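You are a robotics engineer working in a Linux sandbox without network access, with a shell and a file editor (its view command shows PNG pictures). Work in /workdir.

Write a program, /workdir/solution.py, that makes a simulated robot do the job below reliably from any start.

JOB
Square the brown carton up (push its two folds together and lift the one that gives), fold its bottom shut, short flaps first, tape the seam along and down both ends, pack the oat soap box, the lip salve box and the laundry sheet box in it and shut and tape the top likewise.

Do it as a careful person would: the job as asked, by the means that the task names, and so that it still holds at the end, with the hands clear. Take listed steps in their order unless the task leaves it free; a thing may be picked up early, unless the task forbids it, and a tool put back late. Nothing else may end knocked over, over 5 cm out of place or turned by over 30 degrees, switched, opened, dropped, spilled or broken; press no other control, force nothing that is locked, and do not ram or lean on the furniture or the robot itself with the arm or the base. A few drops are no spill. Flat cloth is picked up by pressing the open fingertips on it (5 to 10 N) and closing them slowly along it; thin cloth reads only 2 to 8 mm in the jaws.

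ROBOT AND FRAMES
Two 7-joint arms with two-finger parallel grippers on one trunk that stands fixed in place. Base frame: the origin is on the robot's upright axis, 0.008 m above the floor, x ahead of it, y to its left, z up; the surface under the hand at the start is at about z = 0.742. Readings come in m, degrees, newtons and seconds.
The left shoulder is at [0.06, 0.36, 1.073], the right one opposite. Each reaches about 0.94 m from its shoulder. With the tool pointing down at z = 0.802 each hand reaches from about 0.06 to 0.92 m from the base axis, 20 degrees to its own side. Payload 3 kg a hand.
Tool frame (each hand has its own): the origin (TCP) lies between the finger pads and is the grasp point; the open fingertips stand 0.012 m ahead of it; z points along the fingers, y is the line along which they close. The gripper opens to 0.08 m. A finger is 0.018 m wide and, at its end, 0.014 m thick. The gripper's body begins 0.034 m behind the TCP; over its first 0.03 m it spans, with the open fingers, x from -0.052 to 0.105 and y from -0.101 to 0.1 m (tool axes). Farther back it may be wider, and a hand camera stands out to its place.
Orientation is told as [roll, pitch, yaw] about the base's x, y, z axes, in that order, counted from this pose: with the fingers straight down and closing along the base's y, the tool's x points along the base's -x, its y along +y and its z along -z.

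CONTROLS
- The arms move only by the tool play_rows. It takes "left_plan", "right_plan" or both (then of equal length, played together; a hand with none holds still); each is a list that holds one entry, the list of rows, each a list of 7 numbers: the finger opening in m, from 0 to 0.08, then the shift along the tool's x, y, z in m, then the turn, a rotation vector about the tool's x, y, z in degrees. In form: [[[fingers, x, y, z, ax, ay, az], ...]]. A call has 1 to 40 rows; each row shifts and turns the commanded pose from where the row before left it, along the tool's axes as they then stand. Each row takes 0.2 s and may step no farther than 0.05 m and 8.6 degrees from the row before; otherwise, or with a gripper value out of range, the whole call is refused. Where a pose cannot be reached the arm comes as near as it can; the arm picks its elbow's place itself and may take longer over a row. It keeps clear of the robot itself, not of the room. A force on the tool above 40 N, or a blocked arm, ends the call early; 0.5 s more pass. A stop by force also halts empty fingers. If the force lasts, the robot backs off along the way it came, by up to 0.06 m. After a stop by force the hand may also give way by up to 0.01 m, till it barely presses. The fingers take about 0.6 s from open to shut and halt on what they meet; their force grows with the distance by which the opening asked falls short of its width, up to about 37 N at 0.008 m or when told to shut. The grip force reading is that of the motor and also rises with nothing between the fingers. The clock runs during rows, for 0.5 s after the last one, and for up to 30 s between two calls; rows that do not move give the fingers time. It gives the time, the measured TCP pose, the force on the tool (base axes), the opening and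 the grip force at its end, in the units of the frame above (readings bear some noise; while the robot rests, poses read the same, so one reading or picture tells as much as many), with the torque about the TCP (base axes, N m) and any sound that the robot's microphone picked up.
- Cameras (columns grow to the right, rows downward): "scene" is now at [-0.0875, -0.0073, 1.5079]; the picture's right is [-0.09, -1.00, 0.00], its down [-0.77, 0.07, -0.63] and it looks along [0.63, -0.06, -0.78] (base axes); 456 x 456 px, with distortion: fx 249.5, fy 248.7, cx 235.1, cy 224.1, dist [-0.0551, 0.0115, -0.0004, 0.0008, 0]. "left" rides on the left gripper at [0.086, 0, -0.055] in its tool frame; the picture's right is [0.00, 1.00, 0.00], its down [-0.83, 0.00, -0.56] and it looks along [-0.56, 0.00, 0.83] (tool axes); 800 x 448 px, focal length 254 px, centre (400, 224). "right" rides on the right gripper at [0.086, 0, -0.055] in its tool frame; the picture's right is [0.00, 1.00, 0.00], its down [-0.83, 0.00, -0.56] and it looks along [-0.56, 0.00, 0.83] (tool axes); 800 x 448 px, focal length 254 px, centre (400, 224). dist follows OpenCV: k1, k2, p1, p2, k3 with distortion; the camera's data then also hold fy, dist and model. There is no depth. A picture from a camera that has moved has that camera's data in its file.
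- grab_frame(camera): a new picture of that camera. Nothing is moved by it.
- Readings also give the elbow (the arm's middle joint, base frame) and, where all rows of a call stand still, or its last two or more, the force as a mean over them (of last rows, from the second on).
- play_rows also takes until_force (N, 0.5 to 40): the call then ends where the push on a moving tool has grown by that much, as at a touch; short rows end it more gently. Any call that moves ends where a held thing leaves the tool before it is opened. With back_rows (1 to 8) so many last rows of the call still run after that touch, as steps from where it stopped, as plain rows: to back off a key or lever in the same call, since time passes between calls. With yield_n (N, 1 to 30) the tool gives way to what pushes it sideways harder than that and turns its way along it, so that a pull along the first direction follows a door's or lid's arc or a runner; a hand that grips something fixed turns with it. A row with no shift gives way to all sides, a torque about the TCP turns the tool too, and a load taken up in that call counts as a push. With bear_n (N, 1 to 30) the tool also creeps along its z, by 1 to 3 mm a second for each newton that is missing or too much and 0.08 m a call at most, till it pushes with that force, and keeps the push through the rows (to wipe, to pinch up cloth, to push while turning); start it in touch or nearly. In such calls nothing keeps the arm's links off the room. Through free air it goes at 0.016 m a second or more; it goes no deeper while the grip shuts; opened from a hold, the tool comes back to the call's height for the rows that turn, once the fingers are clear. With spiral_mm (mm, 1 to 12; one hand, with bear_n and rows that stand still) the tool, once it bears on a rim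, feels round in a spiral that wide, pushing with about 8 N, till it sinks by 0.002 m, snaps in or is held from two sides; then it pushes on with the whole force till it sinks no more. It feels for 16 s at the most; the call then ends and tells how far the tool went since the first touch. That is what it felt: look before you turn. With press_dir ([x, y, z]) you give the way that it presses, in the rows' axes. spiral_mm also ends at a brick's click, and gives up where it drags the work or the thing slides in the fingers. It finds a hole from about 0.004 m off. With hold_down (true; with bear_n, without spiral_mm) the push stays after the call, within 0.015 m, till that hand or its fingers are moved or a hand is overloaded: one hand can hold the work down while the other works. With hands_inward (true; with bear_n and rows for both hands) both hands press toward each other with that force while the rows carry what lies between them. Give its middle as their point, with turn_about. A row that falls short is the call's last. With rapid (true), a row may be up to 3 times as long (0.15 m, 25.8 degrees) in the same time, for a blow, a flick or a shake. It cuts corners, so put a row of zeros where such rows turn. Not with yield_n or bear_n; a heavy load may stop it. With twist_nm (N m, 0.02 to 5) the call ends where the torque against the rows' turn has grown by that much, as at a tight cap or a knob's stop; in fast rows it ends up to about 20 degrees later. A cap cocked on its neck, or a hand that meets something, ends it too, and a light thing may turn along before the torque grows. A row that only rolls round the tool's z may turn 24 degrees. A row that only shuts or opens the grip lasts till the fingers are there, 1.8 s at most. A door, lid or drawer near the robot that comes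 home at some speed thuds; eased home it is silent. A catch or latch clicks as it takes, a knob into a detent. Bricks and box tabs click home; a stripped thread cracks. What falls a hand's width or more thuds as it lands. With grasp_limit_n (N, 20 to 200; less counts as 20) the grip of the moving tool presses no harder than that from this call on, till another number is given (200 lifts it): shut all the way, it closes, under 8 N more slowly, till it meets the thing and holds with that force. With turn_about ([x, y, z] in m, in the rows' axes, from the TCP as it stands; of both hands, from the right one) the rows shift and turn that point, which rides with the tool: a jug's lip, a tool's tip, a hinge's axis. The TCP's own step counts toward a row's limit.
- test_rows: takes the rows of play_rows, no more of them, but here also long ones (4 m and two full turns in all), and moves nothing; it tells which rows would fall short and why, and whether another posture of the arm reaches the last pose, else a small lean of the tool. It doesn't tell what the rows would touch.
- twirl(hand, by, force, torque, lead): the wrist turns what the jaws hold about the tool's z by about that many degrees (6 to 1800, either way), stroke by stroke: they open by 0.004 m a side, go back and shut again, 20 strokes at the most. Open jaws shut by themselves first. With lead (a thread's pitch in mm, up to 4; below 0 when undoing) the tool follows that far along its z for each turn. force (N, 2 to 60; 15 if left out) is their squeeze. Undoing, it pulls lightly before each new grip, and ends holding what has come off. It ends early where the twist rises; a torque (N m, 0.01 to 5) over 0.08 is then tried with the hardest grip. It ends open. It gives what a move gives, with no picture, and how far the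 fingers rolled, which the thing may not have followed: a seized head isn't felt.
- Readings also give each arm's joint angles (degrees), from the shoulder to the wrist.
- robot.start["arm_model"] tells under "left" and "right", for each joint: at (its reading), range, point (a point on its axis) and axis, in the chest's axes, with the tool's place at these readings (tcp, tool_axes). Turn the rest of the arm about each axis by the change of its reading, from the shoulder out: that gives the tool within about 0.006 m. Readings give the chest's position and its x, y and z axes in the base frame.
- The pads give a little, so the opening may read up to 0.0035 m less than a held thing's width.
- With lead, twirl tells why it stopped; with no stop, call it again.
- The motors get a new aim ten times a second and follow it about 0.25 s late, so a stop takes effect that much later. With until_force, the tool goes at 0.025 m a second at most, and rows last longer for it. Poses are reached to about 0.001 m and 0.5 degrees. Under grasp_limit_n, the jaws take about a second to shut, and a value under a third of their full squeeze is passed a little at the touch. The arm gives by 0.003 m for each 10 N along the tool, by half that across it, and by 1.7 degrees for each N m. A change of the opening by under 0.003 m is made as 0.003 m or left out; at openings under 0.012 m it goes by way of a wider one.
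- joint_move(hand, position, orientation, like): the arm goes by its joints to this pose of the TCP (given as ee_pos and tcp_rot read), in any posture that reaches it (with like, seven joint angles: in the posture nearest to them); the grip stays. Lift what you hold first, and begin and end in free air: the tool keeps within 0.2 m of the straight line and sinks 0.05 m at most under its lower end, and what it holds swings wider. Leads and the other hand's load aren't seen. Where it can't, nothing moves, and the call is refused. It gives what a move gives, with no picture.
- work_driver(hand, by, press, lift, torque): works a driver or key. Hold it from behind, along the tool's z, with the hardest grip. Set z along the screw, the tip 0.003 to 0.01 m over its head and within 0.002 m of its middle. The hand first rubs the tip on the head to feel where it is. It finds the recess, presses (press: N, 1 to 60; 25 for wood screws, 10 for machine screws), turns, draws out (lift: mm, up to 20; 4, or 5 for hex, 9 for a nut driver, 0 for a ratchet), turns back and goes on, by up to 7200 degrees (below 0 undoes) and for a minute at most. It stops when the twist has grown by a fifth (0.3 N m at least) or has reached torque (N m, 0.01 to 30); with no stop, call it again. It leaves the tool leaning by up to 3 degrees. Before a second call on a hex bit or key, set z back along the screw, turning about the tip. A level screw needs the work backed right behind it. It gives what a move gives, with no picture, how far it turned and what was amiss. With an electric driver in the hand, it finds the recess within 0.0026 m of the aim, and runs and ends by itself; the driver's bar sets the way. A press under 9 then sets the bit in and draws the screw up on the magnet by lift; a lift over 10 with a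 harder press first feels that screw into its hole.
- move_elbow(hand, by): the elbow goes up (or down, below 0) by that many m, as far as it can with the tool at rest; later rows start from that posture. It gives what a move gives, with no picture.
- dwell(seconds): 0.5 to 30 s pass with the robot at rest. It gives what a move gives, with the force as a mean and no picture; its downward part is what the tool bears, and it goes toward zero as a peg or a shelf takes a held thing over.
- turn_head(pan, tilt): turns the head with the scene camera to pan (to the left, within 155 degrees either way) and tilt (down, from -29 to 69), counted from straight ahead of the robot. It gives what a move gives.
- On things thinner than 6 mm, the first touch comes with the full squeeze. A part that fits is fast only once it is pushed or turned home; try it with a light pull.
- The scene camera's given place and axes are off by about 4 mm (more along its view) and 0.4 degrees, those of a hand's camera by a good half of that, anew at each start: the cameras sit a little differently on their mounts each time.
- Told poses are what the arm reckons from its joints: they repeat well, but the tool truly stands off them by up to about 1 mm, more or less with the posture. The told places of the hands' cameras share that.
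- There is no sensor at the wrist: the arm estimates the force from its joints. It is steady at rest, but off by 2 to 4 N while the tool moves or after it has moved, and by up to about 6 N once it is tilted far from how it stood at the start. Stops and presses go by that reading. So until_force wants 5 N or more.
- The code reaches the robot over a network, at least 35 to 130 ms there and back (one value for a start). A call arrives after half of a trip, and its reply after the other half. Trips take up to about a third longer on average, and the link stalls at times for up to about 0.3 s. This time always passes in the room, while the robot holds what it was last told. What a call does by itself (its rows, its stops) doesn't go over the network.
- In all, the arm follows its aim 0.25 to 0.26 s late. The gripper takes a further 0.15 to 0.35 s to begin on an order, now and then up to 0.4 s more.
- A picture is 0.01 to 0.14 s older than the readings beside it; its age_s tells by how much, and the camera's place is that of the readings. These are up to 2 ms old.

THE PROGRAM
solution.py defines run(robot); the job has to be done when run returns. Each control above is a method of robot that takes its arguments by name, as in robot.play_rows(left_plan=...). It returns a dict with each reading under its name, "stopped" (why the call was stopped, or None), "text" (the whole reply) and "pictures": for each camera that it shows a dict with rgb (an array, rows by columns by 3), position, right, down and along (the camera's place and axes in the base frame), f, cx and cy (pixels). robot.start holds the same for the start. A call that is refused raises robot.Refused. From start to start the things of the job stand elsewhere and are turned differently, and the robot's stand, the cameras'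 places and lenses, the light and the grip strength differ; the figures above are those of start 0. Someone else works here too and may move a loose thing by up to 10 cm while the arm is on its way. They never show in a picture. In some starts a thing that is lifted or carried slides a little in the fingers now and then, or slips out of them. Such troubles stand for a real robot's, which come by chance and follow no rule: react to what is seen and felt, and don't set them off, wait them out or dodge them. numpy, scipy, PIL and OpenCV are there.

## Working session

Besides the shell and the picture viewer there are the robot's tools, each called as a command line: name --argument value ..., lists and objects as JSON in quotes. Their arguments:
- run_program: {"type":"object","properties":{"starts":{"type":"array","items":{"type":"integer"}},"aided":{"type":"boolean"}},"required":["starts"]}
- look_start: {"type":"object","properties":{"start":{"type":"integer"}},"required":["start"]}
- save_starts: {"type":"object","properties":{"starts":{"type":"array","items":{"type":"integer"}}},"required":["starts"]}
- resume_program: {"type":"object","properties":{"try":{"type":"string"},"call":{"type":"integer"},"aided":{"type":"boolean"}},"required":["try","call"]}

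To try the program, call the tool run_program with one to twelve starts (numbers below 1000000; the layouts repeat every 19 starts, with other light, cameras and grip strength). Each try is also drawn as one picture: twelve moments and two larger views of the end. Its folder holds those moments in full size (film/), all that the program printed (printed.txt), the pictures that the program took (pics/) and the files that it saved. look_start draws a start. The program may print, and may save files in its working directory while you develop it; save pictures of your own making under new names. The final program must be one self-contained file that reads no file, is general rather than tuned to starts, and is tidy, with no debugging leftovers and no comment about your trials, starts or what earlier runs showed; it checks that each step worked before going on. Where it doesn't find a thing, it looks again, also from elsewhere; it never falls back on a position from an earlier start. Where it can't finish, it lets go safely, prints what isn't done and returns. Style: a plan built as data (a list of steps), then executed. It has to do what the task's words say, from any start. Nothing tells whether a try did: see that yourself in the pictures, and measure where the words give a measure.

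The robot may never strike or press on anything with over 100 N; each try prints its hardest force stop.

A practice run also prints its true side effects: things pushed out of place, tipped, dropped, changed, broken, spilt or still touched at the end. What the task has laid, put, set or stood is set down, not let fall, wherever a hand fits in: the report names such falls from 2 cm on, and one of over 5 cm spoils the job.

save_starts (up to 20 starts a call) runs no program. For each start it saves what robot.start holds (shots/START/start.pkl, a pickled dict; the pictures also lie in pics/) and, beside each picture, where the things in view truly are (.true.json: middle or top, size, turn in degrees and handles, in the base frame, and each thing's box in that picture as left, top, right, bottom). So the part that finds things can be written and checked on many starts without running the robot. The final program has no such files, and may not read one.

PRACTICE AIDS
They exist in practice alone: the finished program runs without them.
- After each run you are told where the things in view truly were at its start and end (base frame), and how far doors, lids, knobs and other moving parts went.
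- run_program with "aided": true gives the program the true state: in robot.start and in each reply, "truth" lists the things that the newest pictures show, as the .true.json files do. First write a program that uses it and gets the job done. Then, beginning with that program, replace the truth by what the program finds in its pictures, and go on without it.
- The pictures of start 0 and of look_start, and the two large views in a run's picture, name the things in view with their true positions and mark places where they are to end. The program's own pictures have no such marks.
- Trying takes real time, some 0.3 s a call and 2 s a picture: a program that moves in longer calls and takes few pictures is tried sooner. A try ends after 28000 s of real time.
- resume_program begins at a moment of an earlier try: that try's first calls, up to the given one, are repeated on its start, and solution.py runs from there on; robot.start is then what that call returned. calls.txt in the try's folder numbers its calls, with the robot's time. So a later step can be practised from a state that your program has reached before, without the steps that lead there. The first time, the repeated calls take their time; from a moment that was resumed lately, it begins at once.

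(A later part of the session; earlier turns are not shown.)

```bash
cd /workdir && wc -l src/*.py && cat src/a_base.py src/b_arms.py
```

```text
  144 src/a_base.py
  223 src/b_arms.py
  286 src/c_things.py
  342 src/d_eyes.py
  142 src/e_plan.py
  486 src/f_steps.py
 1623 total
"""Squares up a flat carton, shuts and tapes its bottom, packs three boxes, shuts and tapes its top.

Lengths are in metres, angles in degrees, places in the base frame. PLAN, at the end, lists the steps.
"""
from contextlib import suppress
from dataclasses import dataclass, replace
from functools import partial
from heapq import heappop, heappush
from itertools import product
from typing import Callable, NamedTuple

import cv2
import numpy as np
from scipy import ndimage
from scipy.spatial.transform import Rotation

# ---------------------------------------------------------------- geometry

UP = np.array([0.0, 0.0, 1.0])
FINGERS_DOWN = np.diag([-1.0, 1.0, -1.0])


def sin(angle):
    return np.sin(np.radians(angle))


def cos(angle):
    return np.cos(np.radians(angle))


def norm(vector):
    return np.linalg.norm(vector, axis=-1)


def unit(vector):
    return vector / np.maximum(norm(vector), 1e-12)[..., None]


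def level(angle):
    """The level unit vector of this azimuth."""
    return np.array([cos(angle), sin(angle), 0.0])


def azimuth(vector):
    return np.degrees(np.arctan2(vector[1], vector[0]))


def wrap(angle, around=0.0, period=360.0):
    return (angle - around + period / 2) % period - period / 2 + around


def turn(axis, angle):
    return Rotation.from_rotvec(np.asarray(axis) * angle, degrees=True).as_matrix()


def turn_between(axes, other):
    """Rotation vector from one orientation to another, in the first one's axes."""
    return Rotation.from_matrix(axes.T @ other).as_rotvec(degrees=True)


def tool_axes(pointing, camera_side):
    z = unit(pointing)
    x = unit(camera_side - z * (camera_side @ z))
    return np.column_stack([x, np.cross(z, x), z])


def leaning(back, side, angle):
    """Tool axes of a hand that points against `back` and leans to `side`, its camera's side."""
    return tool_axes(-back * cos(angle) - side * sin(angle), side * cos(angle) - back * sin(angle))


def sweep(first, last, step):
    return np.linspace(first, last, int(np.ceil(abs(last - first) / step)) + 1)


class Pose(NamedTuple):
    """Place, orientation and finger opening of a hand."""
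    place: np.ndarray
    axes: np.ndarray
    opening: float

    def moved(self, shift):
        return self._replace(place=self.place + shift)

    def backed(self, distance):
        return self.moved(-distance * self.axes[:, 2])

    def opened(self, opening):
        return self._replace(opening=opening)


def tip_pose(point, axes, opening, normal):
    """The pose whose fingertips touch, at `point`, a surface with this normal."""
    return Pose(point + 0.009 * abs(axes[:, 0] @ normal) * normal - 0.012 * axes[:, 2], axes, opening)


def subdivide(start, goal, count):
    """Poses in even steps from `start` (left out) to `goal`."""
    spin = turn_between(start.axes, goal.axes)
    return [Pose(start.place + (goal.place - start.place) * share, start.axes @ turn(spin, share), goal.opening)
            for share in np.arange(1, count + 1) / count]


def steps_between(start, goal, shift, angle):
    needed = max(norm(goal.place - start.place) / shift, norm(turn_between(start.axes, goal.axes)) / angle)
    return max(1, int(np.ceil(needed - 1e-6)))


def tilt_and_yaw(axes):
    """Splits an orientation into a yaw with the fingers down and a tilt (rotation vector) after it."""
    tilt = unit(np.cross(-UP, axes[:, 2])) * np.degrees(np.arccos(np.clip(-axes[2, 2], -1, 1)))
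    return tilt, azimuth(-(turn(tilt, -1) @ axes)[:, 0])


# A shape is an array of blocks; a block is its middle and the three vectors from there to its faces.
CORNERS = np.array([(1, *signs) for signs in product((-1, 1), repeat=3)], float)


def within(shape, points):
    """Each point in the axes of each block, and the blocks' half sizes."""
    return (points - shape[:, :1]) @ unit(shape[:, 1:]).transpose(0, 2, 1), norm(shape[:, 1:])[:, None]


def edge_points(shape, spacing):
    """Points along the blocks' edges: the block's index, the weights of its four rows, the edge's axis."""
    index, weights, axis = [], [], []
    for (i, block), k in product(enumerate(shape), (1, 2, 3)):
        count = max(1, round(2 * norm(block[k]) / spacing))
        along = np.repeat(CORNERS[CORNERS[:, k] > 0], count, 0)
        along[:, k] = np.tile((2 * np.arange(count) + 1) / count - 1, 4)
        weights.append(along)
        index += [i] * len(along)
        axis += [k] * len(along)
    return np.array(index), np.vstack(weights), np.array(axis)


def points_of(shape, index, weights):
    return np.einsum("nk,nkd->nd", weights, shape[index])


class Trouble(Exception):
    """A step did not go as it should."""


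# ---------------------------------------------------------------- arms

HANDS = ("left", "right")
SHOULDER = {"left": np.array([0.06, 0.36, 1.073]), "right": np.array([0.06, -0.36, 1.073])}
OTHER = {"left": "right", "right": "left"}
ARM_THICKNESS = 0.1


def from_shoulder(hand, place):
    """The level vector from a shoulder to a place."""
    return (place - SHOULDER[hand]) * [1, 1, 0]


def raised(hand, pose, height):
    """The pose lifted to this height, and drawn in where the arm would get too long for that."""
    wrist = norm(from_shoulder(hand, pose.backed(0.21).place))
    rise = max(0.0, height - pose.place[2])
    return pose.moved(rise * UP - unit(from_shoulder(hand, pose.place)) * np.clip(wrist - 0.72, 0, rise / 3))


def hand_shape(pose):
    """Fingertips, finger links, palm, motor, the wrist's grip, wrist and, last, the camera."""
    side = pose.opening / 2
    parts = [((0, sign * (side + 0.007), -0.002), (0.009, 0.007, 0.014)) for sign in (-1, 1)]
    parts += [((0, sign * (side + 0.017), -0.026), (0.011, 0.015, 0.012)) for sign in (-1, 1)]
    parts += [((0, 0, -0.07), (0.028, 0.102, 0.036)), ((-0.04, 0, -0.065), (0.012, 0.03, 0.018)),
              ((-0.055, 0, -0.13), (0.033, 0.03, 0.02)), ((0, 0, -0.2), (0.046, 0.046, 0.094)),
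              ((0.087, 0, -0.075), (0.018, 0.024, 0.025))]
    return np.array([[pose.place + pose.axes @ middle, *(pose.axes * half).T] for middle, half in parts])


class Kinematics:
    """Model of one arm, to tell beforehand how far a path stays from the joints' ends."""

    def __init__(self, model, chest):
        self.zero = np.radians(model["at"])
        self.low, self.high = np.radians(model["range"]).T
        self.points = np.array(model["point"]) + chest
        self.axes = unit(np.array(model["axis"], float))
        self.tcp = np.array(model["tcp"]) + chest
        self.tool = Rotation.from_matrix(np.array(model["tool_axes"]).T).as_matrix()
        self.cross = np.array([np.cross(np.eye(3), axis) for axis in self.axes])

    def forward(self, joints):
        """Tool place and axes, joint points and joint axes for a batch of postures."""
        spin, shift = np.tile(np.eye(3), (len(joints), 1, 1)), np.zeros((len(joints), 3))
        points, axes = [], []
        for i, cross in enumerate(self.cross):
            points.append(spin @ self.points[i] + shift)
            axes.append(spin @ self.axes[i])
            angle = (joints[:, i] - self.zero[i])[:, None, None]
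            spin = spin @ (np.eye(3) + np.sin(angle) * cross + (1 - np.cos(angle)) * (cross @ cross))
            shift = points[-1] - spin @ self.points[i]
        return spin @ self.tcp + shift, spin @ self.tool, np.stack(points, 1), np.stack(axes, 1)

    def solve(self, pose, joints, rounds):
        """Brings a batch of postures to the pose; gives them and their margins (below 0: falls short)."""
        middle, half = (self.low + self.high) / 2, (self.high - self.low) / 2
        for remaining in range(rounds, -1, -1):
            place, tool, points, axes = self.forward(joints)
            twist = Rotation.from_matrix(pose.axes @ tool.transpose(0, 2, 1)).as_rotvec()
            error = np.hstack([pose.place - place, 0.3 * twist])[..., None]
            if not remaining:
                break
            transposed = np.concatenate([np.cross(axes, place[:, None] - points), 0.3 * axes], 2)
            jacobian = transposed.transpose(0, 2, 1)
            ease = (-0.1 * (((joints - middle) / half) ** 5 + joints * np.eye(7)[2]) * (remaining > 3))[..., None]
            damped = jacobian @ transposed + 2e-4 * np.eye(6)
            step = (ease + transposed @ np.linalg.solve(damped, error - jacobian @ ease))[..., 0]
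            step /= np.maximum(1, np.abs(step).max(1, keepdims=True) / 0.4)
            joints = np.clip(joints + step, self.low, self.high)
        miss = norm(error[..., 0])
        margin = np.degrees(np.minimum(joints - self.low, self.high - joints).min(1))
        bend = np.degrees(joints[:, 3])  # the elbow is to be neither straight nor folded, and above the work
        margin = np.min([margin, (bend - 30) * 0.6, 168 - bend, (points[:, 3, 2] - 1.0) * 300], 0)
        return joints, np.where(miss < 0.002, margin, -1000 * miss)

    def follow(self, path, joints=None):
        """The postures along a path and its least margin, from the given posture or else with the elbow up."""
        if joints is None:
            swing = azimuth(path[0].backed(0.2).place - self.points[0]) * self.axes[0, 2]
            seeds = [(swing, 20, 0, 110, roll, 60, spin) for roll in (0, -120, 120) for spin in (-150, -45, 60)]
            joints, least = self.solve(path[0], np.radians(seeds), 30)
        else:
            joints, least = np.radians([joints]), np.full(1, np.inf)
        postures = [joints]
        for start, goal in zip(path, path[1:]):
            for pose in subdivide(start, goal, steps_between(start, goal, 0.05, 12)):
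                joints, margin = self.solve(pose, joints, 7)
                least = np.minimum(least, margin)
            postures.append(joints)
        return np.array(postures)[:, np.argmax(least)], least.max()

    def margin(self, path, joints=None):
        return self.follow(path, joints)[1]

    def balls(self, postures):
        """For each posture, the middles of balls that fill the elbow and forearm, and of those that fill the hand."""
        place, tool, points, axes = self.forward(postures)
        back = axes[:, 4] * np.sign(self.axes[4] @ (self.points[3] - self.points[4]))
        inward = -axes[:, 5] * np.sign(self.axes[5, 1] * self.points[0, 1])
        arm = [points[:, 3] + aside * axes[:, 3] for aside in (-0.055, 0.055)]
        arm += [points[:, 5] + along * back + aside * inward for along, aside in ((0, 0), (0, 0.06), (0.1, 0.06), (0.2, 0.02), (0.3, 0))]
        hand = [place + tool @ point for point in ((0, -0.05, -0.07), (0, 0.05, -0.07), (0.05, 0, -0.07), (0, 0, -0.16), (0, 0, -0.25))]
        return np.stack(arm, 1), np.stack(hand, 1)


def arm_gap(models, postures):
    """Least room between either arm and the other arm or its hand, the two going through their postures in step."""
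    (left_arm, left_hand), (right_arm, right_hand) = (models[hand].balls(postures[hand]) for hand in HANDS)
    pairs = (left_arm, right_arm), (left_arm, right_hand), (left_hand, right_arm)
    return min(norm(left[:, :, None] - right[:, None]).min() for left, right in pairs) - ARM_THICKNESS


class Arms:
    """Moves the hands through poses given in the base frame."""

    def __init__(self, robot):
        self.robot = robot
        self.reading = robot.start
        chest = np.array(robot.start["chest position"])
        self.model = {hand: Kinematics(robot.start["arm_model"][hand], chest) for hand in HANDS}
        self.aim = {hand: self.pose(hand) for hand in HANDS}

    def pose(self, hand):
        axes = Rotation.from_euler("xyz", self.reading[hand + "_tcp_rot"], degrees=True).as_matrix()
        return Pose(np.array(self.reading[hand + "_ee_pos"]), axes @ FINGERS_DOWN, self.opening(hand))

    def opening(self, hand):
        return float(np.clip(self.reading[hand + "_width"], 0, 0.08))

    def holds(self, hand, width):
        """Whether the shut fingers rest on something of this width."""
        return self.aim[hand].opening == 0 and max(0.0008, width - 0.005) < self.opening(hand) < width + 0.004

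    def force(self, hand):
        return np.array(self.reading[hand + "_wrist_force"])

    def heard(self, sound):
        return any(line.startswith("heard") and sound in line for line in self.reading["text"].splitlines())

    def wait(self, seconds):
        self.reading = self.robot.dwell(seconds=seconds)

    def rows(self, hand, poses):
        rows = []
        for pose in poses:
            last, self.aim[hand] = self.aim[hand], pose
            shift = last.axes.T @ (pose.place - last.place)
            rows.append([float(pose.opening), *shift.tolist(), *turn_between(last.axes, pose.axes).tolist()])
        return rows

    def move(self, paths, step=0.04, angle=8.0, **options):
        """Moves hands in step through their poses; tells whether a touch that was asked for ended it."""
        paths = {hand: path if isinstance(path, list) else [path] for hand, path in paths.items()}
        tracks = {hand: [self.aim[hand]] for hand in paths}
        for i in range(max(map(len, paths.values()))):
            goals = {hand: path[min(i, len(path) - 1)] for hand, path in paths.items()}
            count = max(steps_between(tracks[hand][-1], goals[hand], step, angle) for hand in paths)
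            for hand in paths:
                tracks[hand] += subdivide(tracks[hand][-1], goals[hand], count)
        for first in range(1, max(map(len, tracks.values())), 40):
            plans = {hand + "_plan": [self.rows(hand, tracks[hand][first:first + 40])] for hand in paths}
            self.reading = self.robot.play_rows(**plans, **options)
            text, stopped = self.reading["text"], self.reading["stopped"]
            short = [hand for hand in paths if hand + " hand out of reach" in text]
            for hand in paths if stopped else short:
                self.aim[hand] = self.pose(hand).opened(self.aim[hand].opening)
            if stopped and "as was asked" in stopped:
                return True
            if stopped or short:
                raise Trouble(stopped or f"the {short[0]} hand could not reach its pose")
        return False

    def shift(self, shifts, **options):
        return self.move({hand: self.aim[hand].moved(shift) for hand, shift in shifts.items()}, **options)

    def grip(self, hand, opening, **options):
        self.move({hand: self.aim[hand].opened(opening)}, **options)
        return self.opening(hand)

    def route(self, hand, goal, height):
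        """Way to a pose: up to `height`, across with the wrist turned the way that it can go, and down."""
        start = self.aim[hand]
        first, last = raised(hand, start, height), raised(hand, goal, height)
        (tilt, yaw), (end_tilt, end_yaw) = tilt_and_yaw(start.axes), tilt_and_yaw(goal.axes)
        short_way = wrap(end_yaw - yaw)
        routes = [[first, *(Pose(first.place + (last.place - first.place) * share,
                                 turn(tilt + (end_tilt - tilt) * share, 1) @ turn(UP, yaw + spin * share) @ FINGERS_DOWN,
                                 goal.opening) for share in np.linspace(0, 1, 7)[1:]), goal]
                  for spin in (short_way, short_way - np.copysign(360, short_way))]
        return max(routes, key=lambda path: self.model[hand].margin([start, *path], self.reading[hand + "_joint angles"]))

    def carry(self, hand, goal, height):
        self.move({hand: self.route(hand, goal, height)})

    def swing(self, hand, goal, posture):
        """Goes by the joints, which, unlike rows, leaves the elbow no room to drift."""
        angles = Rotation.from_matrix(goal.axes @ FINGERS_DOWN).as_euler("xyz", degrees=True)
        try:
            self.reading = self.robot.joint_move(hand=hand, position=goal.place.tolist(), orientation=angles.tolist(),
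                                                 like=np.degrees(posture).tolist())
        except self.robot.Refused:
            return self.carry(hand, goal, 0)
        stopped = self.reading["stopped"]
        self.aim[hand] = (self.pose(hand) if stopped else goal).opened(self.aim[hand].opening)
        if stopped:
            raise Trouble(stopped)

    def travel(self, goals, height):
        """Takes empty hands up to `height`, across, first the one that makes way for the other, and down."""
        goals = {hand: goal for hand, goal in goals.items() if steps_between(self.aim[hand], goal, 0.001, 0.5) > 1}
        if not goals:
            return
        if any(self.aim[hand].place[2] < height for hand in goals):
            self.move({hand: raised(hand, self.aim[hand], height) for hand in goals})
        for hand in sorted(goals, key=lambda hand: -norm(goals[hand].place - self.aim[OTHER[hand]].place)):
            above = raised(hand, goals[hand], height)
            self.swing(hand, above, self.model[hand].follow([goals[hand], above])[0][-1])
        if any(goal.place[2] < height or goal.opening != self.aim[hand].opening for hand, goal in goals.items()):
            self.move(goals)
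```

```bash
cd /workdir && cat src/c_things.py src/d_eyes.py
```

```text
# ---------------------------------------------------------------- the things of the job

CARD = 0.0036
HALF_LENGTH, HALF_WIDTH = 0.11, 0.0747  # the carton's inside
END = HALF_LENGTH + CARD
FLAP = 0.076
UNFOLDED, SHUT = (0, 0, 0, 0), (90, 90, 90, 90)
FLAT = 2.0  # the angle between the walls of the flat carton
FLAT_TOP = 2 * CARD + 2 * HALF_WIDTH * sin(FLAT)
LONG_HINGE, SHORT_HINGE = 0.051, 0.0465  # from the walls' middle
TRAY_SIZE, TRAY_FLOOR = (0.26, 0.17, 0.01), 0.004
HANDLE_WIDTH, HANDLE_HEIGHT = 0.022, 0.029
ROLLER = np.array([-0.179, -0.033, 0.0])  # the tape gun's roller, in the axes of the hand that holds it
ROLLER_RADIUS = 0.012
PAD_LEAN = 14  # fingers that lean more than this meet the card with their slippery shells, not their pads


class Colour(NamedTuple):
    """Hue, saturation and brightness, each as the four corners of a trapezoid."""
    hue: tuple
    saturation: tuple
    value: tuple = (0.05, 0.25, 1.0, 1.1)


BROWN = Colour((8, 20, 38, 50), (0.2, 0.5, 1.0, 1.1))
RED = Colour((-24, -12, 12, 19), (0.45, 0.62, 1.0, 1.1))
YELLOW = Colour((32, 42, 58, 68), (0.35, 0.7, 1.0, 1.1))
PINK = Colour((-55, -40, 2, 16), (0.15, 0.3, 0.52, 0.66))
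BLUE = Colour((190, 205, 238, 255), (0.15, 0.42, 1.0, 1.1))
DARK = Colour((-181, -180, 180, 181), (-0.1, 0.0, 1.0, 1.1), (-0.1, 0.0, 0.12, 0.45))
BOXES = {"oat soap box": ((0.088, 0.055, 0.032), YELLOW),
         "lip salve box": ((0.075, 0.050, 0.022), PINK),
         "laundry sheet box": ((0.105, 0.052, 0.030), BLUE)}


@dataclass(frozen=True)
class Thing:
    """Something on the table: the point under it and the azimuth of its `ahead` axis."""
    foot: np.ndarray
    heading: float

    @property
    def ahead(self):
        return level(self.heading)

    @property
    def right(self):
        return level(self.heading - 90)

    def point(self, right=0.0, ahead=0.0, up=0.0):
        return self.foot + right * self.right + ahead * self.ahead + up * UP

    def block(self, middle, size, twist=0):
        axes = np.array([level(self.heading + twist - 90), level(self.heading + twist), UP])
        return [self.point(*middle), *(axes * np.array(size)[:, None] / 2)]

    def near(self, other):
        return norm((self.foot - other.foot)[:2]) < 0.006 and abs(wrap(self.heading - other.heading)) < 3

    def varied(self, change):
        """The thing moved by x, y, z and turned."""
        return replace(self, foot=self.foot + change[:3], heading=self.heading + change[3])


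@dataclass(frozen=True)
class Box(Thing):
    size: tuple  # along `ahead`, along `right`, upward
    colour: Colour = None

    def shape(self):
        length, width, height = self.size
        return np.array([self.block((0, 0, height / 2), (width, length, height))])

    def paint(self):
        """The parts that have its colour: a stripe on each side of the label."""
        length, width, height = self.size
        return np.array([self.block((side * width, 0, 0.85 * height), (0.3 * width, length, 0.3 * height))
                         for side in (-0.35, 0.35)])


@dataclass(frozen=True)
class Gun(Thing):
    """Lies on its side; `foot` is under the place where it is gripped, `ahead` is toward the roller."""
    colour = RED

    def shape(self):
        """Its handle and its roll of tape."""
        roll = [self.block((-0.026, 0.075, 0.029), (0.108, 0.029, 0.048), twist) for twist in range(0, 180, 30)]
        return np.array([self.block((0, -0.051, HANDLE_HEIGHT), (0.021, 0.128, 0.026)), *roll])

    def paint(self):
        hub = [self.block((-0.026, 0.075, 0.054), (0.064, 0.027, 0.002), twist) for twist in range(0, 180, 45)]
        return np.array([self.shape()[0], *hub])

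    def nose(self):
        return np.array([self.block((0.01, 0.155, 0.029), (0.03, 0.09, 0.058), -45)])


@dataclass(frozen=True)
class Carton(Thing):
    """Its long walls run along `right`. Lying, its bottom flaps point against `ahead`."""
    stance: str  # "lying" on a long wall, "inverted" or "upright"
    corner: float = 90.0  # angle between the walls
    flaps: tuple = UNFOLDED  # the upper ones, folded inward: left, right, near, far
    colour = BROWN

    @property
    def middle(self):
        """Height of the walls' middle when it stands."""
        return LONG_HINGE + (FLAP if self.stance == "inverted" else CARD / 2)

    @property
    def lid(self):
        """Height of the shut flaps' upper face."""
        return self.middle + LONG_HINGE + CARD / 2

    def middle_point(self):
        if self.stance == "lying":
            return self.point(HALF_WIDTH * cos(self.corner), 0, CARD + HALF_WIDTH * sin(self.corner))
        return self.point(up=self.middle)

    def shape(self):
        """For each side its wall, its upper and its lower flap."""
        u, centre = self.right, self.middle_point()
        tube, across = (-self.ahead, UP) if self.stance == "lying" else (UP, self.ahead)
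        short, end = u * cos(self.corner) + across * sin(self.corner), u * sin(self.corner) - across * cos(self.corner)
        sides = [(sign * HALF_LENGTH * u, sign * end, HALF_WIDTH * short, SHORT_HINGE) for sign in (-1, 1)]
        sides += [(sign * HALF_WIDTH * short, sign * across, HALF_LENGTH * u, LONG_HINGE) for sign in (-1, 1)]
        blocks = []
        for (offset, out, span, hinge), upper in zip(sides, self.flaps):
            wall = centre + offset + CARD / 2 * out
            blocks.append([wall, span, hinge * tube, CARD / 2 * out])
            for way, angle in ((tube, upper), (-tube, 90 if self.stance == "upright" else 0)):
                half = FLAP / 2 * (way * cos(angle) - out * sin(angle))
                blocks.append([wall + hinge * way + half, span, half, CARD / 2 * (out * cos(angle) + way * sin(angle))])
        return np.array(blocks)

    paint = shape

    def bulk(self):
        """One block round it all."""
        axes = np.array([self.right, self.ahead, UP])
        corners = (CORNERS @ self.shape() - self.foot) @ axes.T
        low, high = corners.min((0, 1)), corners.max((0, 1))
        return np.array([self.block((low + high) / 2, high - low)])

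    def varied(self, change):
        """Further entries of `change` are for the corner and the flaps."""
        return replace(super().varied(change), corner=self.corner + change[4], flaps=tuple(self.flaps + change[5:]))


# ---------------------------------------------------------------- poses of the hands at these things

def drag_pose(carton, depth):
    """The right hand's pads on the middle of the flat carton."""
    return tip_pose(carton.point(HALF_WIDTH, up=FLAT_TOP - depth), turn(UP, carton.heading) @ FINGERS_DOWN, 0.08, UP)


def stop_pose(carton, corner, press):
    """The left fingertips at the lying carton's left fold; as the wall rises, they climb it and lean away from it."""
    height = np.interp(corner, [40, 80], [0.0032, 0.058])
    wall = max(0.0, height - CARD - CARD * cos(corner)) * cos(corner) / sin(corner) - CARD * sin(corner)
    axes = leaning(UP, -carton.right, max(8, corner - 50))
    return Pose(carton.point(-HALF_LENGTH + wall + press, up=height) - axes @ [-0.009, 0, 0.012], axes, 0.06)


def lift_pose(carton, corner, press):
    """The edges of the right fingertips in the crease of the right fold."""
    crease = carton.point(HALF_LENGTH, up=CARD) + turn(-carton.ahead, corner) @ (
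        (2 * HALF_WIDTH - press) * carton.right - 0.001 * UP)
    axes = leaning(UP, -carton.right, -12)
    return Pose(crease - axes @ [0.009, 0, 0.012], axes, 0.05)


def fold_poses(carton, corner, press):
    return {"left": stop_pose(carton, corner, press), "right": lift_pose(carton, corner, press)}


def cradle_pose(carton, corner, press):
    """The right hand astride the raised fold: one finger beside it, the other bearing on the top by `press`."""
    lean, opening = 20, 0.055
    overlap = opening * sin(lean) - CARD - CARD * cos(corner)
    fold = carton.point(HALF_LENGTH + 2 * HALF_WIDTH * cos(corner) + CARD * sin(corner), 0,
                        2 * CARD + 2 * HALF_WIDTH * sin(corner))
    tip = fold - overlap * min(sin(lean) / cos(lean), cos(corner) / sin(corner)) * carton.right - (opening * sin(lean) + press) * UP
    axes = turn(carton.ahead, lean) @ turn(UP, carton.heading) @ FINGERS_DOWN
    return Pose(tip + axes @ [0, opening / 2, -0.012], axes, opening)


def stand_up_path(carton, spot):
    """Left hand pinching the lying carton's upper bottom flap, then tipping it up onto `spot`."""
    u, v = carton.right, carton.ahead
    half_wall = HALF_WIDTH * (u * cos(carton.corner) + UP * sin(carton.corner))
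    middle = carton.point(up=CARD) + half_wall
    grip = half_wall + CARD / 2 * UP - (LONG_HINGE + 0.058) * v - 0.04 * u
    slant = np.interp(carton.heading, [-20, 15], [0, 18])
    axes = tool_axes(v * cos(slant) + u * sin(slant), -u)
    path = [Pose(middle + grip, axes, 0.0)]
    for tip in sweep(0, 90, 10):
        spin = turn(UP, (spot.heading - carton.heading) * (tip / 90) ** 2) @ turn(-u, tip)
        place = middle + (spot.foot - middle) * [1, 1, 0] * sin(tip)
        rise = (middle - carton.foot)[2] * (cos(tip) - 1) + (LONG_HINGE + FLAP) * sin(tip) + 0.045
        path.append(Pose(place + rise * UP + spin @ grip, spin @ axes, 0.0))
    return path + [path[-1].moved(-0.044 * UP)]


def short_flap_poses(carton, angles, gap=0.0):
    """Each hand's inner finger on the outside of its short flap, the two folded by these angles."""
    leans = np.interp(angles[0], [110, 140], [28, 12]), np.interp(angles[1], [30, 90], [-10, 0])
    poses = {}
    for hand, out, angle, lean in zip(HANDS, (-carton.right, carton.right), angles, leans):
        axes = tool_axes(-UP * cos(lean) - out * sin(lean), -carton.ahead)
        inward = UP * sin(lean) - out * cos(lean)
        along, normal = UP * cos(angle) - out * sin(angle), out * cos(angle) + UP * sin(angle)
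        tip = (carton.point(up=carton.middle + SHORT_HINGE) + HALF_LENGTH * out
               + np.interp(angle, [0, 60], [0.062, 0.04]) * along
               + (CARD / 2 + gap + 0.007 * abs(inward @ normal)) * normal)
        poses[hand] = Pose(tip - 0.047 * inward - 0.012 * axes[:, 2], axes, 0.08)
    return poses


def long_flap_poses(carton, angle, radius, face=1):
    """Both hands' fingertips on the outer (face 1) or inner (face -1) side of the long flaps."""
    poses = {}
    lean = np.interp(angle, [-60, 0], [35, 15]) if face > 0 else 15
    for hand, out in (("left", carton.ahead), ("right", -carton.ahead)):
        along, normal = UP * cos(angle) - out * sin(angle), face * (out * cos(angle) + UP * sin(angle))
        hinge = carton.point(up=carton.middle + LONG_HINGE) + (HALF_WIDTH + CARD / 2) * out
        poses[hand] = tip_pose(hinge + radius * along + CARD / 2 * normal, leaning(UP, out, lean), 0.07, normal)
    return poses


def slide_poses(carton, press):
    """Fingertips on both long walls, to slide and turn the carton on the table."""
    return {hand: tip_pose(carton.point(up=carton.middle) + (HALF_WIDTH + CARD - press) * out,
                           leaning(UP, out, 38), 0.08, out)
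            for hand, out in (("left", carton.ahead), ("right", -carton.ahead))}


def roll_poses(carton, height, press, roll):
    """Pads pressing on the long walls: the right hand rolls the carton, the left one is its pivot."""
    v = carton.ahead
    reach = HALF_WIDTH + CARD - press
    rolled = leaning(-v, turn(v, roll) @ -UP, -PAD_LEAN * cos(roll))
    return {"left": tip_pose(carton.point(0, reach, height - 0.007), leaning(v, UP, PAD_LEAN), 0.0, v),
            "right": tip_pose(carton.point(0, -reach, height), rolled, 0.08, -v)}


def straddle_pose(carton, depth):
    """Left hand with a finger on each long flap, near the end where the tape comes last."""
    return tip_pose(carton.point(-0.07, up=carton.lid - depth), leaning(UP, carton.right, -25), 0.07, UP)


def steady_pose(carton, depth, lean):
    """Left hand on the far flap's outer part, out of the gun's way."""
    return tip_pose(carton.point(0, 0.058, carton.lid - depth), leaning(UP, carton.ahead, lean), 0.08, UP)


def gun_grip_pose(gun):
    return Pose(gun.point(up=HANDLE_HEIGHT), turn(UP, gun.heading) @ FINGERS_DOWN, 0.0)


def roller_pose(carton, along, height, pitch):
    """Right hand with the gun's roller in the seam's plane, `height` over the lid, the handle raised by `pitch`."""
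    axes = tool_axes(carton.ahead, UP * sin(pitch) - carton.right * cos(pitch))
    return Pose(carton.point(along, up=carton.lid + height) - axes @ ROLLER, axes, 0.0)


def box_pose(box, side, opening=0.0):
    """A hand at the box's top, tilted so that its camera, to `side` along the box, clears the carton's rim."""
    return Pose(box.point(0, side * 0.004, box.size[2] - 0.002), leaning(UP, side * box.ahead, -18), opening)


def view_pose(target, side, distance, height):
    """Puts a hand's camera `distance` to this side of the target, which it then sees clear of its fingers."""
    eye = np.append((target + distance * level(side))[:2], height)
    lean = np.degrees(np.arctan2(distance, height - target[2])) - 20
    axes = leaning(UP, level(side), lean)
    return Pose(eye - axes @ [0.086, 0, -0.055], axes, 0.08)


def together(poses):
    """Turns a list of poses for both hands into a path for each."""
    return {hand: [pair[hand] for pair in poses] for hand in HANDS}


# ---------------------------------------------------------------- seeing

GRAIN = 0.0013  # the models are no truer than this, however near the camera comes


class Pads(NamedTuple):
    """The dark pads of a hand's fingertips."""
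    hand: Pose
    colour = DARK

    def shape(self):
        place, axes, opening = self.hand
        parts = ((0.0045, 0.001, (0.009, 0.004, 0.007)), (-0.0003, 0.0015, (0.0058, 0.001, 0.0065)))
        return np.array([[place + axes @ [0.0008, sign * (opening / 2 + out), ahead], *(axes * half).T]
                         for sign in (-1, 1) for out, ahead, half in parts])

    paint = shape

    def varied(self, change):
        return Pads(self.hand.moved(change))


class HeldGun(NamedTuple):
    """The tape gun, told by the pose of a hand that grips it in the right place."""
    hand: Pose
    colour = RED

    def carried(self, part):
        gun = Gun(np.zeros(3), 0.0)
        grip, shape = gun_grip_pose(gun), part(gun)
        spin = self.hand.axes @ grip.axes.T
        return shape @ spin.T + np.outer([1, 0, 0, 0], self.hand.place - spin @ grip.place)

    def shape(self):
        return self.carried(Gun.shape)

    def paint(self):
        return self.carried(Gun.paint)

    def varied(self, change):
        """Slid between the pads, along the hand's x and z, and turned between them."""
        place, axes, opening = self.hand
        return HeldGun(Pose(place + axes @ [change[0], 0, change[1]], turn(axes[:, 1], change[2]) @ axes, opening))


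def silhouette(outlines, size, band):
    """Masks of the area that these sets of pixels span, and of a band round it."""
    inside = np.zeros(size, np.uint8)
    for corners in (outlines * 16).astype(np.int32):
< truncated lines 336-348 >
...     self.lens = picture.get("dist", np.zeros(5))
        rgb = cv2.GaussianBlur(picture["rgb"].astype(np.float32), (0, 0), 0.8)
        self.hsv = cv2.cvtColor(rgb / 255, cv2.COLOR_RGB2HSV)
        red, green, blue = np.log(rgb + 15).transpose(2, 0, 1)
        self.tones = np.dstack([(red + green + blue) / 3, 2.5 * (red - green), 2.5 * (green - blue)])
        self.clear = np.ones(rgb.shape[:2], np.uint8)
        for corners in CORNERS @ hands:
            if self.depth(corners).min() > 0.02:
                cv2.fillConvexPoly(self.clear, cv2.convexHull(self.project(corners).astype(np.int32)), 0)
        self.clear = cv2.erode(self.clear, np.ones((21, 21), np.uint8), borderValue=0)
        self.matches = {}

    def depth(self, points):
        return (points - self.place) @ self.axes[2]

    def project(self, points):
        local = (points - self.place) @ self.axes.T
        flat = np.clip(local[..., :2] / np.maximum(local[..., 2:], 0.01), -6, 6)
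        radius = np.minimum((flat ** 2).sum(-1, keepdims=True), 3)
        return self.centre + self.focal * flat * (1 + radius * (self.lens[0] + radius * self.lens[1]))

    @staticmethod
    def sample(image, pixels):
        """Values of an image at a two-dimensional array of pixels."""
        return cv2.remap(image, pixels.astype(np.float32), None, cv2.INTER_LINEAR)

    def shows(self, points):
        return (self.depth(points) > 0.03) & (self.sample(self.clear, self.project(points)) > 0)

    def match(self, colour):
        """How well each pixel has this colour, from 0 to 1."""
        if colour not in self.matches:
            hue, saturation, value = self.hsv.transpose(2, 0, 1)
            self.matches[colour] = (np.interp(wrap(hue, np.mean(colour.hue)), colour.hue, [0, 1, 1, 0])
                                    * np.interp(saturation, colour.saturation, [0, 1, 1, 0])
                                    * np.interp(value, colour.value, [0, 1, 1, 0])).astype(np.float32)
        return self.matches[colour]

    def tally(self, shape, colour):
        """Of the shape's silhouette and of a band round it: how much has the colour, how much is in view."""
        pixels = self.project(CORNERS @ shape) / 2
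        low, high = pixels.min((0, 1)), pixels.max((0, 1))
        band = int(np.clip(0.06 * norm(high - low), 2, 10))
        left, top = np.maximum(low.astype(int) - band, 0)
        right, bottom = np.maximum(high.astype(int) + band + 2, 0)
        window = np.s_[2 * top:2 * bottom:2, 2 * left:2 * right:2]
        clear, match = self.clear[window], self.match(colour)[window]
        if not clear.size or self.depth(shape[:, 0]).max() < 0.03:
            return np.zeros((2, 2))
        masks = [mask & clear > 0 for mask in silhouette(pixels - (left, top), clear.shape, band)]
        return np.array([(match[mask].sum(), mask.sum()) for mask in masks])

    def edges(self, shape):
        """The points of the blocks' outlines that are in view: index, weights, pixel, and a step across the edge."""
        spacing = min(0.012, norm(shape[:, 1:]).max() / 6)
        index, weights, axis = edge_points(shape, spacing)
        points, along = points_of(shape, index, weights), shape[index, axis]
        facing = np.sign(np.einsum("nkd,nd->nk", shape[index, 1:], self.place - points) * weights[:, 1:])
        facing[np.arange(len(axis)), axis - 1] = 0
        keep = (facing.sum(1) == 0) & (norm(along) > spacing / 3)
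        index, weights, points, along = index[keep], weights[keep], points[keep], unit(along[keep])
        (ends, half), (eye, _) = within(shape, points), within(shape, self.place[None])
        limits = np.array([(sign * (half + 0.001) - eye) / (ends - eye + 1e-12) for sign in (-1, 1)])
        enter, leave = limits.min(0).max(-1), limits.max(0).min(-1)
        hidden = (enter < np.minimum(leave, 1)) & (leave > 0) & (np.arange(len(shape))[:, None] != index)
        pixels = self.project(points)
        normals = unit(self.project(points + 0.001 * along) - pixels)[:, ::-1] * [1, -1]
        normals *= np.maximum(1, GRAIN * self.focal[0] / np.maximum(self.depth(points), 0.03))[:, None]
        keep = ~hidden.any(0) & self.shows(points[None])[0]
        return index[keep], weights[keep], pixels[keep], normals[keep]

    def steps(self, pixels, normals, reach):
        """Strength of the picture's edges at whole steps along each normal, out to `reach` either way."""
        if not len(pixels):
            return np.zeros((0, 2 * reach + 1))
        line = pixels[:, None] + np.arange(-reach - 1, reach + 2)[:, None] * normals[:, None]
        aside = normals[:, None, ::-1] * [1, -1]
        tones = sum(self.sample(self.tones, line + offset * aside) for offset in (-2, 0, 2)) / 3
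        return norm(tones[:, 2:] - tones[:, :-2])


def contrast(views, thing):
    """How much more of its colour lies within the thing's silhouette than round it."""
    paint = thing.paint()
    (inside, area), (around, band) = sum(view.tally(paint, thing.colour) for view in views)
    return inside / (area + 5) - around / (band + 1)


def climb(views, thing, steps):
    """Shifts the thing by ever smaller steps to where its silhouette fits best."""
    best = contrast(views, thing)
    for scale in (1, 0.4, 0.15):
        moves = [sign * scale * move for move in np.diag(steps) if move.any() for sign in (-1, 1)]
        for _ in range(8):
            before = best
            for move in moves:
                other = thing.varied(move)
                score = contrast(views, other)
                if score > best:
                    thing, best = other, score
            if best < before + 0.002:
                break
    return thing


def edge_support(views, thing):
    """For each point of the outline that is in view, how clearly the pictures show an edge there."""
    shape = thing.shape()
    steps = np.vstack([view.steps(*view.edges(shape)[2:], 4) for view in views])
    peak = steps[:, 3:6].max(1)
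    return np.clip(peak / 0.15, 0, 1) * (peak / (steps.max(1) + 1e-6)) ** 2


def refine(views, thing, spread, reaches=(7, 5, 3, 3)):
    """Fits the outline to the pictures' edges; `spread` tells how unsure each figure of the thing is."""
    freedoms = np.array([move for move in np.diag(spread) if move.any()])
    first, change = thing, np.zeros(len(freedoms))
    for reach in reaches:
        shape, nudged = thing.shape(), [thing.varied(0.01 * move).shape() for move in freedoms]
        offsets = np.arange(-reach, reach + 1)
        slopes, misses, trusts = [], [], []
        for view in views:
            index, weights, pixels, normals = view.edges(shape)
            steps = view.steps(pixels, normals, reach + 1)
            crests = (steps[:, 1:-1] >= steps[:, :-2]) & (steps[:, 1:-1] > steps[:, 2:])
            best = np.argmax(steps[:, 1:-1] * crests * np.exp(-(offsets / reach) ** 2), 1)
            rows = np.arange(len(best))
            before, peak, after = (steps[rows, best + k] for k in range(3))
            misses.append(offsets[best] + np.clip((after - before) / (4 * peak - 2 * (after + before) + 1e-6), -1, 1))
            trusts.append(np.clip(peak / 0.3, 0, 1) ** 2 * crests[rows, best])
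            slopes.append([100 * ((view.project(points_of(other, index, weights)) - pixels) * normals).sum(1)
                           / norm(normals) ** 2 for other in nudged])
        slope, trust = np.hstack(slopes), np.hstack(trusts)
        miss = np.hstack(misses) + change @ slope
        for _ in range(5):
            weighted = slope * trust / (1 + (3 * (miss - change @ slope) / reach) ** 2)
            change = np.linalg.solve(weighted @ slope.T + 4 * np.eye(len(change)), weighted @ miss)
        thing = first.varied(change @ freedoms)
    return thing


def quality(views, thing):
    """Above 1 where the pictures bear the thing out."""
    support = edge_support(views, thing)
    return min(contrast(views, thing) / 0.28, support.sum() / (len(support) + 2) / 0.66)


def best_fit(views, fits):
    """The fit that accounts for most of what the pictures show."""
    return max(filter(None, fits), default=None,
               key=lambda thing: contrast(views, thing) * (edge_support(views, thing) - 0.55).sum())


def search(views, guesses, fit):
    """Fits the likeliest guesses; gives the best fit, or None where even that is poor."""
    likeliest = sorted(guesses, key=lambda guess: -contrast(views, guess))[:4]
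    return best_fit(views, [thing for thing in map(fit, likeliest) if thing and quality(views, thing) > 1])


def scatter(views, thing, patch, reach, turns):
    """Guesses within reach: where, on a map of the thing's colour, its `patch` fits at one of these turns."""
    cell, corners = 0.004, CORNERS @ patch - thing.foot
    ticks = np.arange(-reach, reach, cell)
    feet = thing.foot + np.stack(np.meshgrid(ticks, ticks, [0]), -1)[:, :, 0]
    grid = feet + corners[..., 2].mean() * UP
    seen = [view.shows(grid) for view in views]
    colours = sum(view.sample(view.match(thing.colour), view.project(grid)) * shown for view, shown in zip(views, seen))
    colours = (colours / np.maximum(sum(seen), 1)).astype(np.float32)
    half, fits = int(norm(corners).max() / cell) + 5, []
    for angle in turns:
        inside, around = silhouette((corners @ turn(UP, angle).T)[..., :2] / cell + half, (2 * half + 1,) * 2, 3)
        fits.append(cv2.filter2D(colours, -1, inside / inside.sum() - around / around.sum()))
    fit, angles = np.max(fits, 0), np.array(turns)[np.argmax(fits, 0)]
    peaks = (fit == ndimage.maximum_filter(fit, 5)) & (fit > 0.05)
    return [replace(thing, foot=feet[peaks][i], heading=thing.heading + angles[peaks][i])
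            for i in np.argsort(-fit[peaks])[:12]]


def find_carton(views, carton, reach, height=0.0):
    """Looks within `reach` of the given carton; `height` tells how unsure the table's height is."""
    corner = 2 if carton.stance != "lying" else 15 * (carton.corner > FLAT)
    in_view = (2, 3) if max(carton.flaps[2:]) > 20 else (2, 3, 0, 1)  # folded, the long flaps hide the short ones
    loose = [i for i in in_view if carton.flaps[i] not in (0, 90)]

    def fit(guess):
        guess = climb(views, guess, [0.015, 0.015, 0, 6, 7 * (corner > 5), 0, 0, 0, 0])
        guess = refine(views, guess, [0.01, 0.01, height, 4, corner, 0, 0, 0, 0])
        for i in loose + loose[:-1]:
            tries = [guess.varied(np.eye(9)[5 + i] * (angle - guess.flaps[i]))
                     for angle in (sweep(-25, 99, 2) if i < 2 else sweep(-91, 89, 2))]
            guess = max(tries, key=lambda other: (edge_support(views, other) - 0.55).sum()
                        - 0.15 * min(20, abs(other.flaps[i] - carton.flaps[i])))
        return refine(views, guess, [0.005, 0.005, height, 2, corner, *(4 * (i in loose) for i in range(4))], (4, 3))

    return search(views, [carton], fit) or search(views, scatter(views, carton, carton.bulk(), reach, range(-84, 90, 12)), fit)


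def still_there(views, carton):
    seen = refine(views, carton, [0.004, 0.004, 0, 1.5, 2 * (carton.corner > FLAT), *(3 * (flap not in (0, 90)) for flap in carton.flaps)])
    return seen.near(carton) and quality(views, seen) > 1.05


def find_gun(views, gun, reach):
    def fit(guess):
        gun = refine(views, climb(views, guess, [0.008, 0.008, 0, 5]), [0.01, 0.01, 0, 4])
        handle_and_roll = gun.shape()[None, :2, 0]
        return gun if any(view.shows(handle_and_roll).all() for view in views) and contrast(views, gun) > 0.6 else None

    return search(views, [gun], fit) or search(views, scatter(views, gun, gun.paint(), reach, range(-180, 180, 8)), fit)


def find_slip(views, hand):
    return None


def find_box(views, box, reach):
    def fit(guess):
        return refine(views, climb(views, guess, [0.006, 0.006, 0, 8]), [0.01, 0.01, 0, 5], (4, 3, 3))

    return search(views, [box, *scatter(views, box, box.paint(), reach, range(-90, 90, 10))], fit)


def taped_share(views, carton):
    """On how much of the seam, to both sides of it, the colour is richer than the card's."""
    points = np.array([[carton.point(along, across, carton.lid) for along in np.linspace(-0.104, 0.104, 12)]
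                       for across in (-0.05, 0.05, -0.008, 0.008)])
    rich = np.array([view.sample(view.tones, view.project(points))[..., 2] * view.shows(points).all(0) for view in views])
    return ((rich[:, 2:] - rich[:, :2]).max(0) > 0.45).all(0).mean()


def find_table_edge(views, carton):
    """The near edge of the table under the flat carton, with `ahead` pointing onto the table."""
    middle = carton.point(HALF_WIDTH)
    beside = np.array([[middle + 0.2 * side * carton.right + ahead * carton.ahead
                        for side in (-1, 1) for ahead in np.linspace(-0.15, 0.15, 30)]])
    likeness = []
    for view in views:
        pixels = view.project(beside)
        tones = view.sample(view.tones, pixels)[view.sample(view.clear, pixels) > 0]
        likeness.append(np.exp(-(norm(view.tones - np.median(tones, 0)) / 0.5) ** 2) if len(tones) else 0 * view.clear)
    offsets, edges = np.arange(-0.45, -0.05, 0.004), []
    for heading in range(-30, 31):
        grid = middle + offsets[:, None, None] * level(heading) + np.linspace(-0.4, 0.4, 41)[:, None] * level(heading + 90)
        rise, count = 0, 20
        for view, like in zip(views, likeness):
            like, clear = (view.sample(image, view.project(grid)) for image in (like, view.clear))
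            both = clear[4:] & clear[:-4]
            rise, count = rise + ((like[4:] - like[:-4]) * both).sum(1), count + both.sum(1)
        best = np.argmax(rise / count)
        edges.append(((rise / count)[best], Thing(middle + offsets[best + 2] * level(heading), heading)))
    strength, edge = max(edges, key=lambda found: found[0])
    return edge if strength > 0.15 else None


class Eyes:
    """Takes pictures, and learns from the fingertips in them how each hand's camera sits on its mount."""

    def __init__(self, arms):
        self.arms = arms
        self.offsets = {hand: [] for hand in HANDS}

    def views(self, *cameras):
        hands = np.vstack([hand_shape(self.arms.pose(hand)) for hand in HANDS])
        views = []
        for camera in cameras:
            picture = self.arms.robot.grab_frame(camera=camera)["pictures"][camera]
            views.append(View(picture, hands))
            if camera in HANDS:
                views[-1].place -= self.offset(camera, picture)
        return views

    def offset(self, hand, picture):
        pose, offsets = self.arms.pose(hand), self.offsets[hand]
        if pose.opening > 0.075 and len(offsets) < 5:
            views = [View(picture, np.zeros((0, 4, 3)))]
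            pads = refine(views, climb(views, Pads(pose), [0.003] * 3), [0.003] * 3)
            if edge_support(views, pads).mean() > 0.86:
                offsets.append((pads.hand.place - pose.place) @ pose.axes)
        return pose.axes @ np.median(offsets, 0) if offsets else 0.0
```

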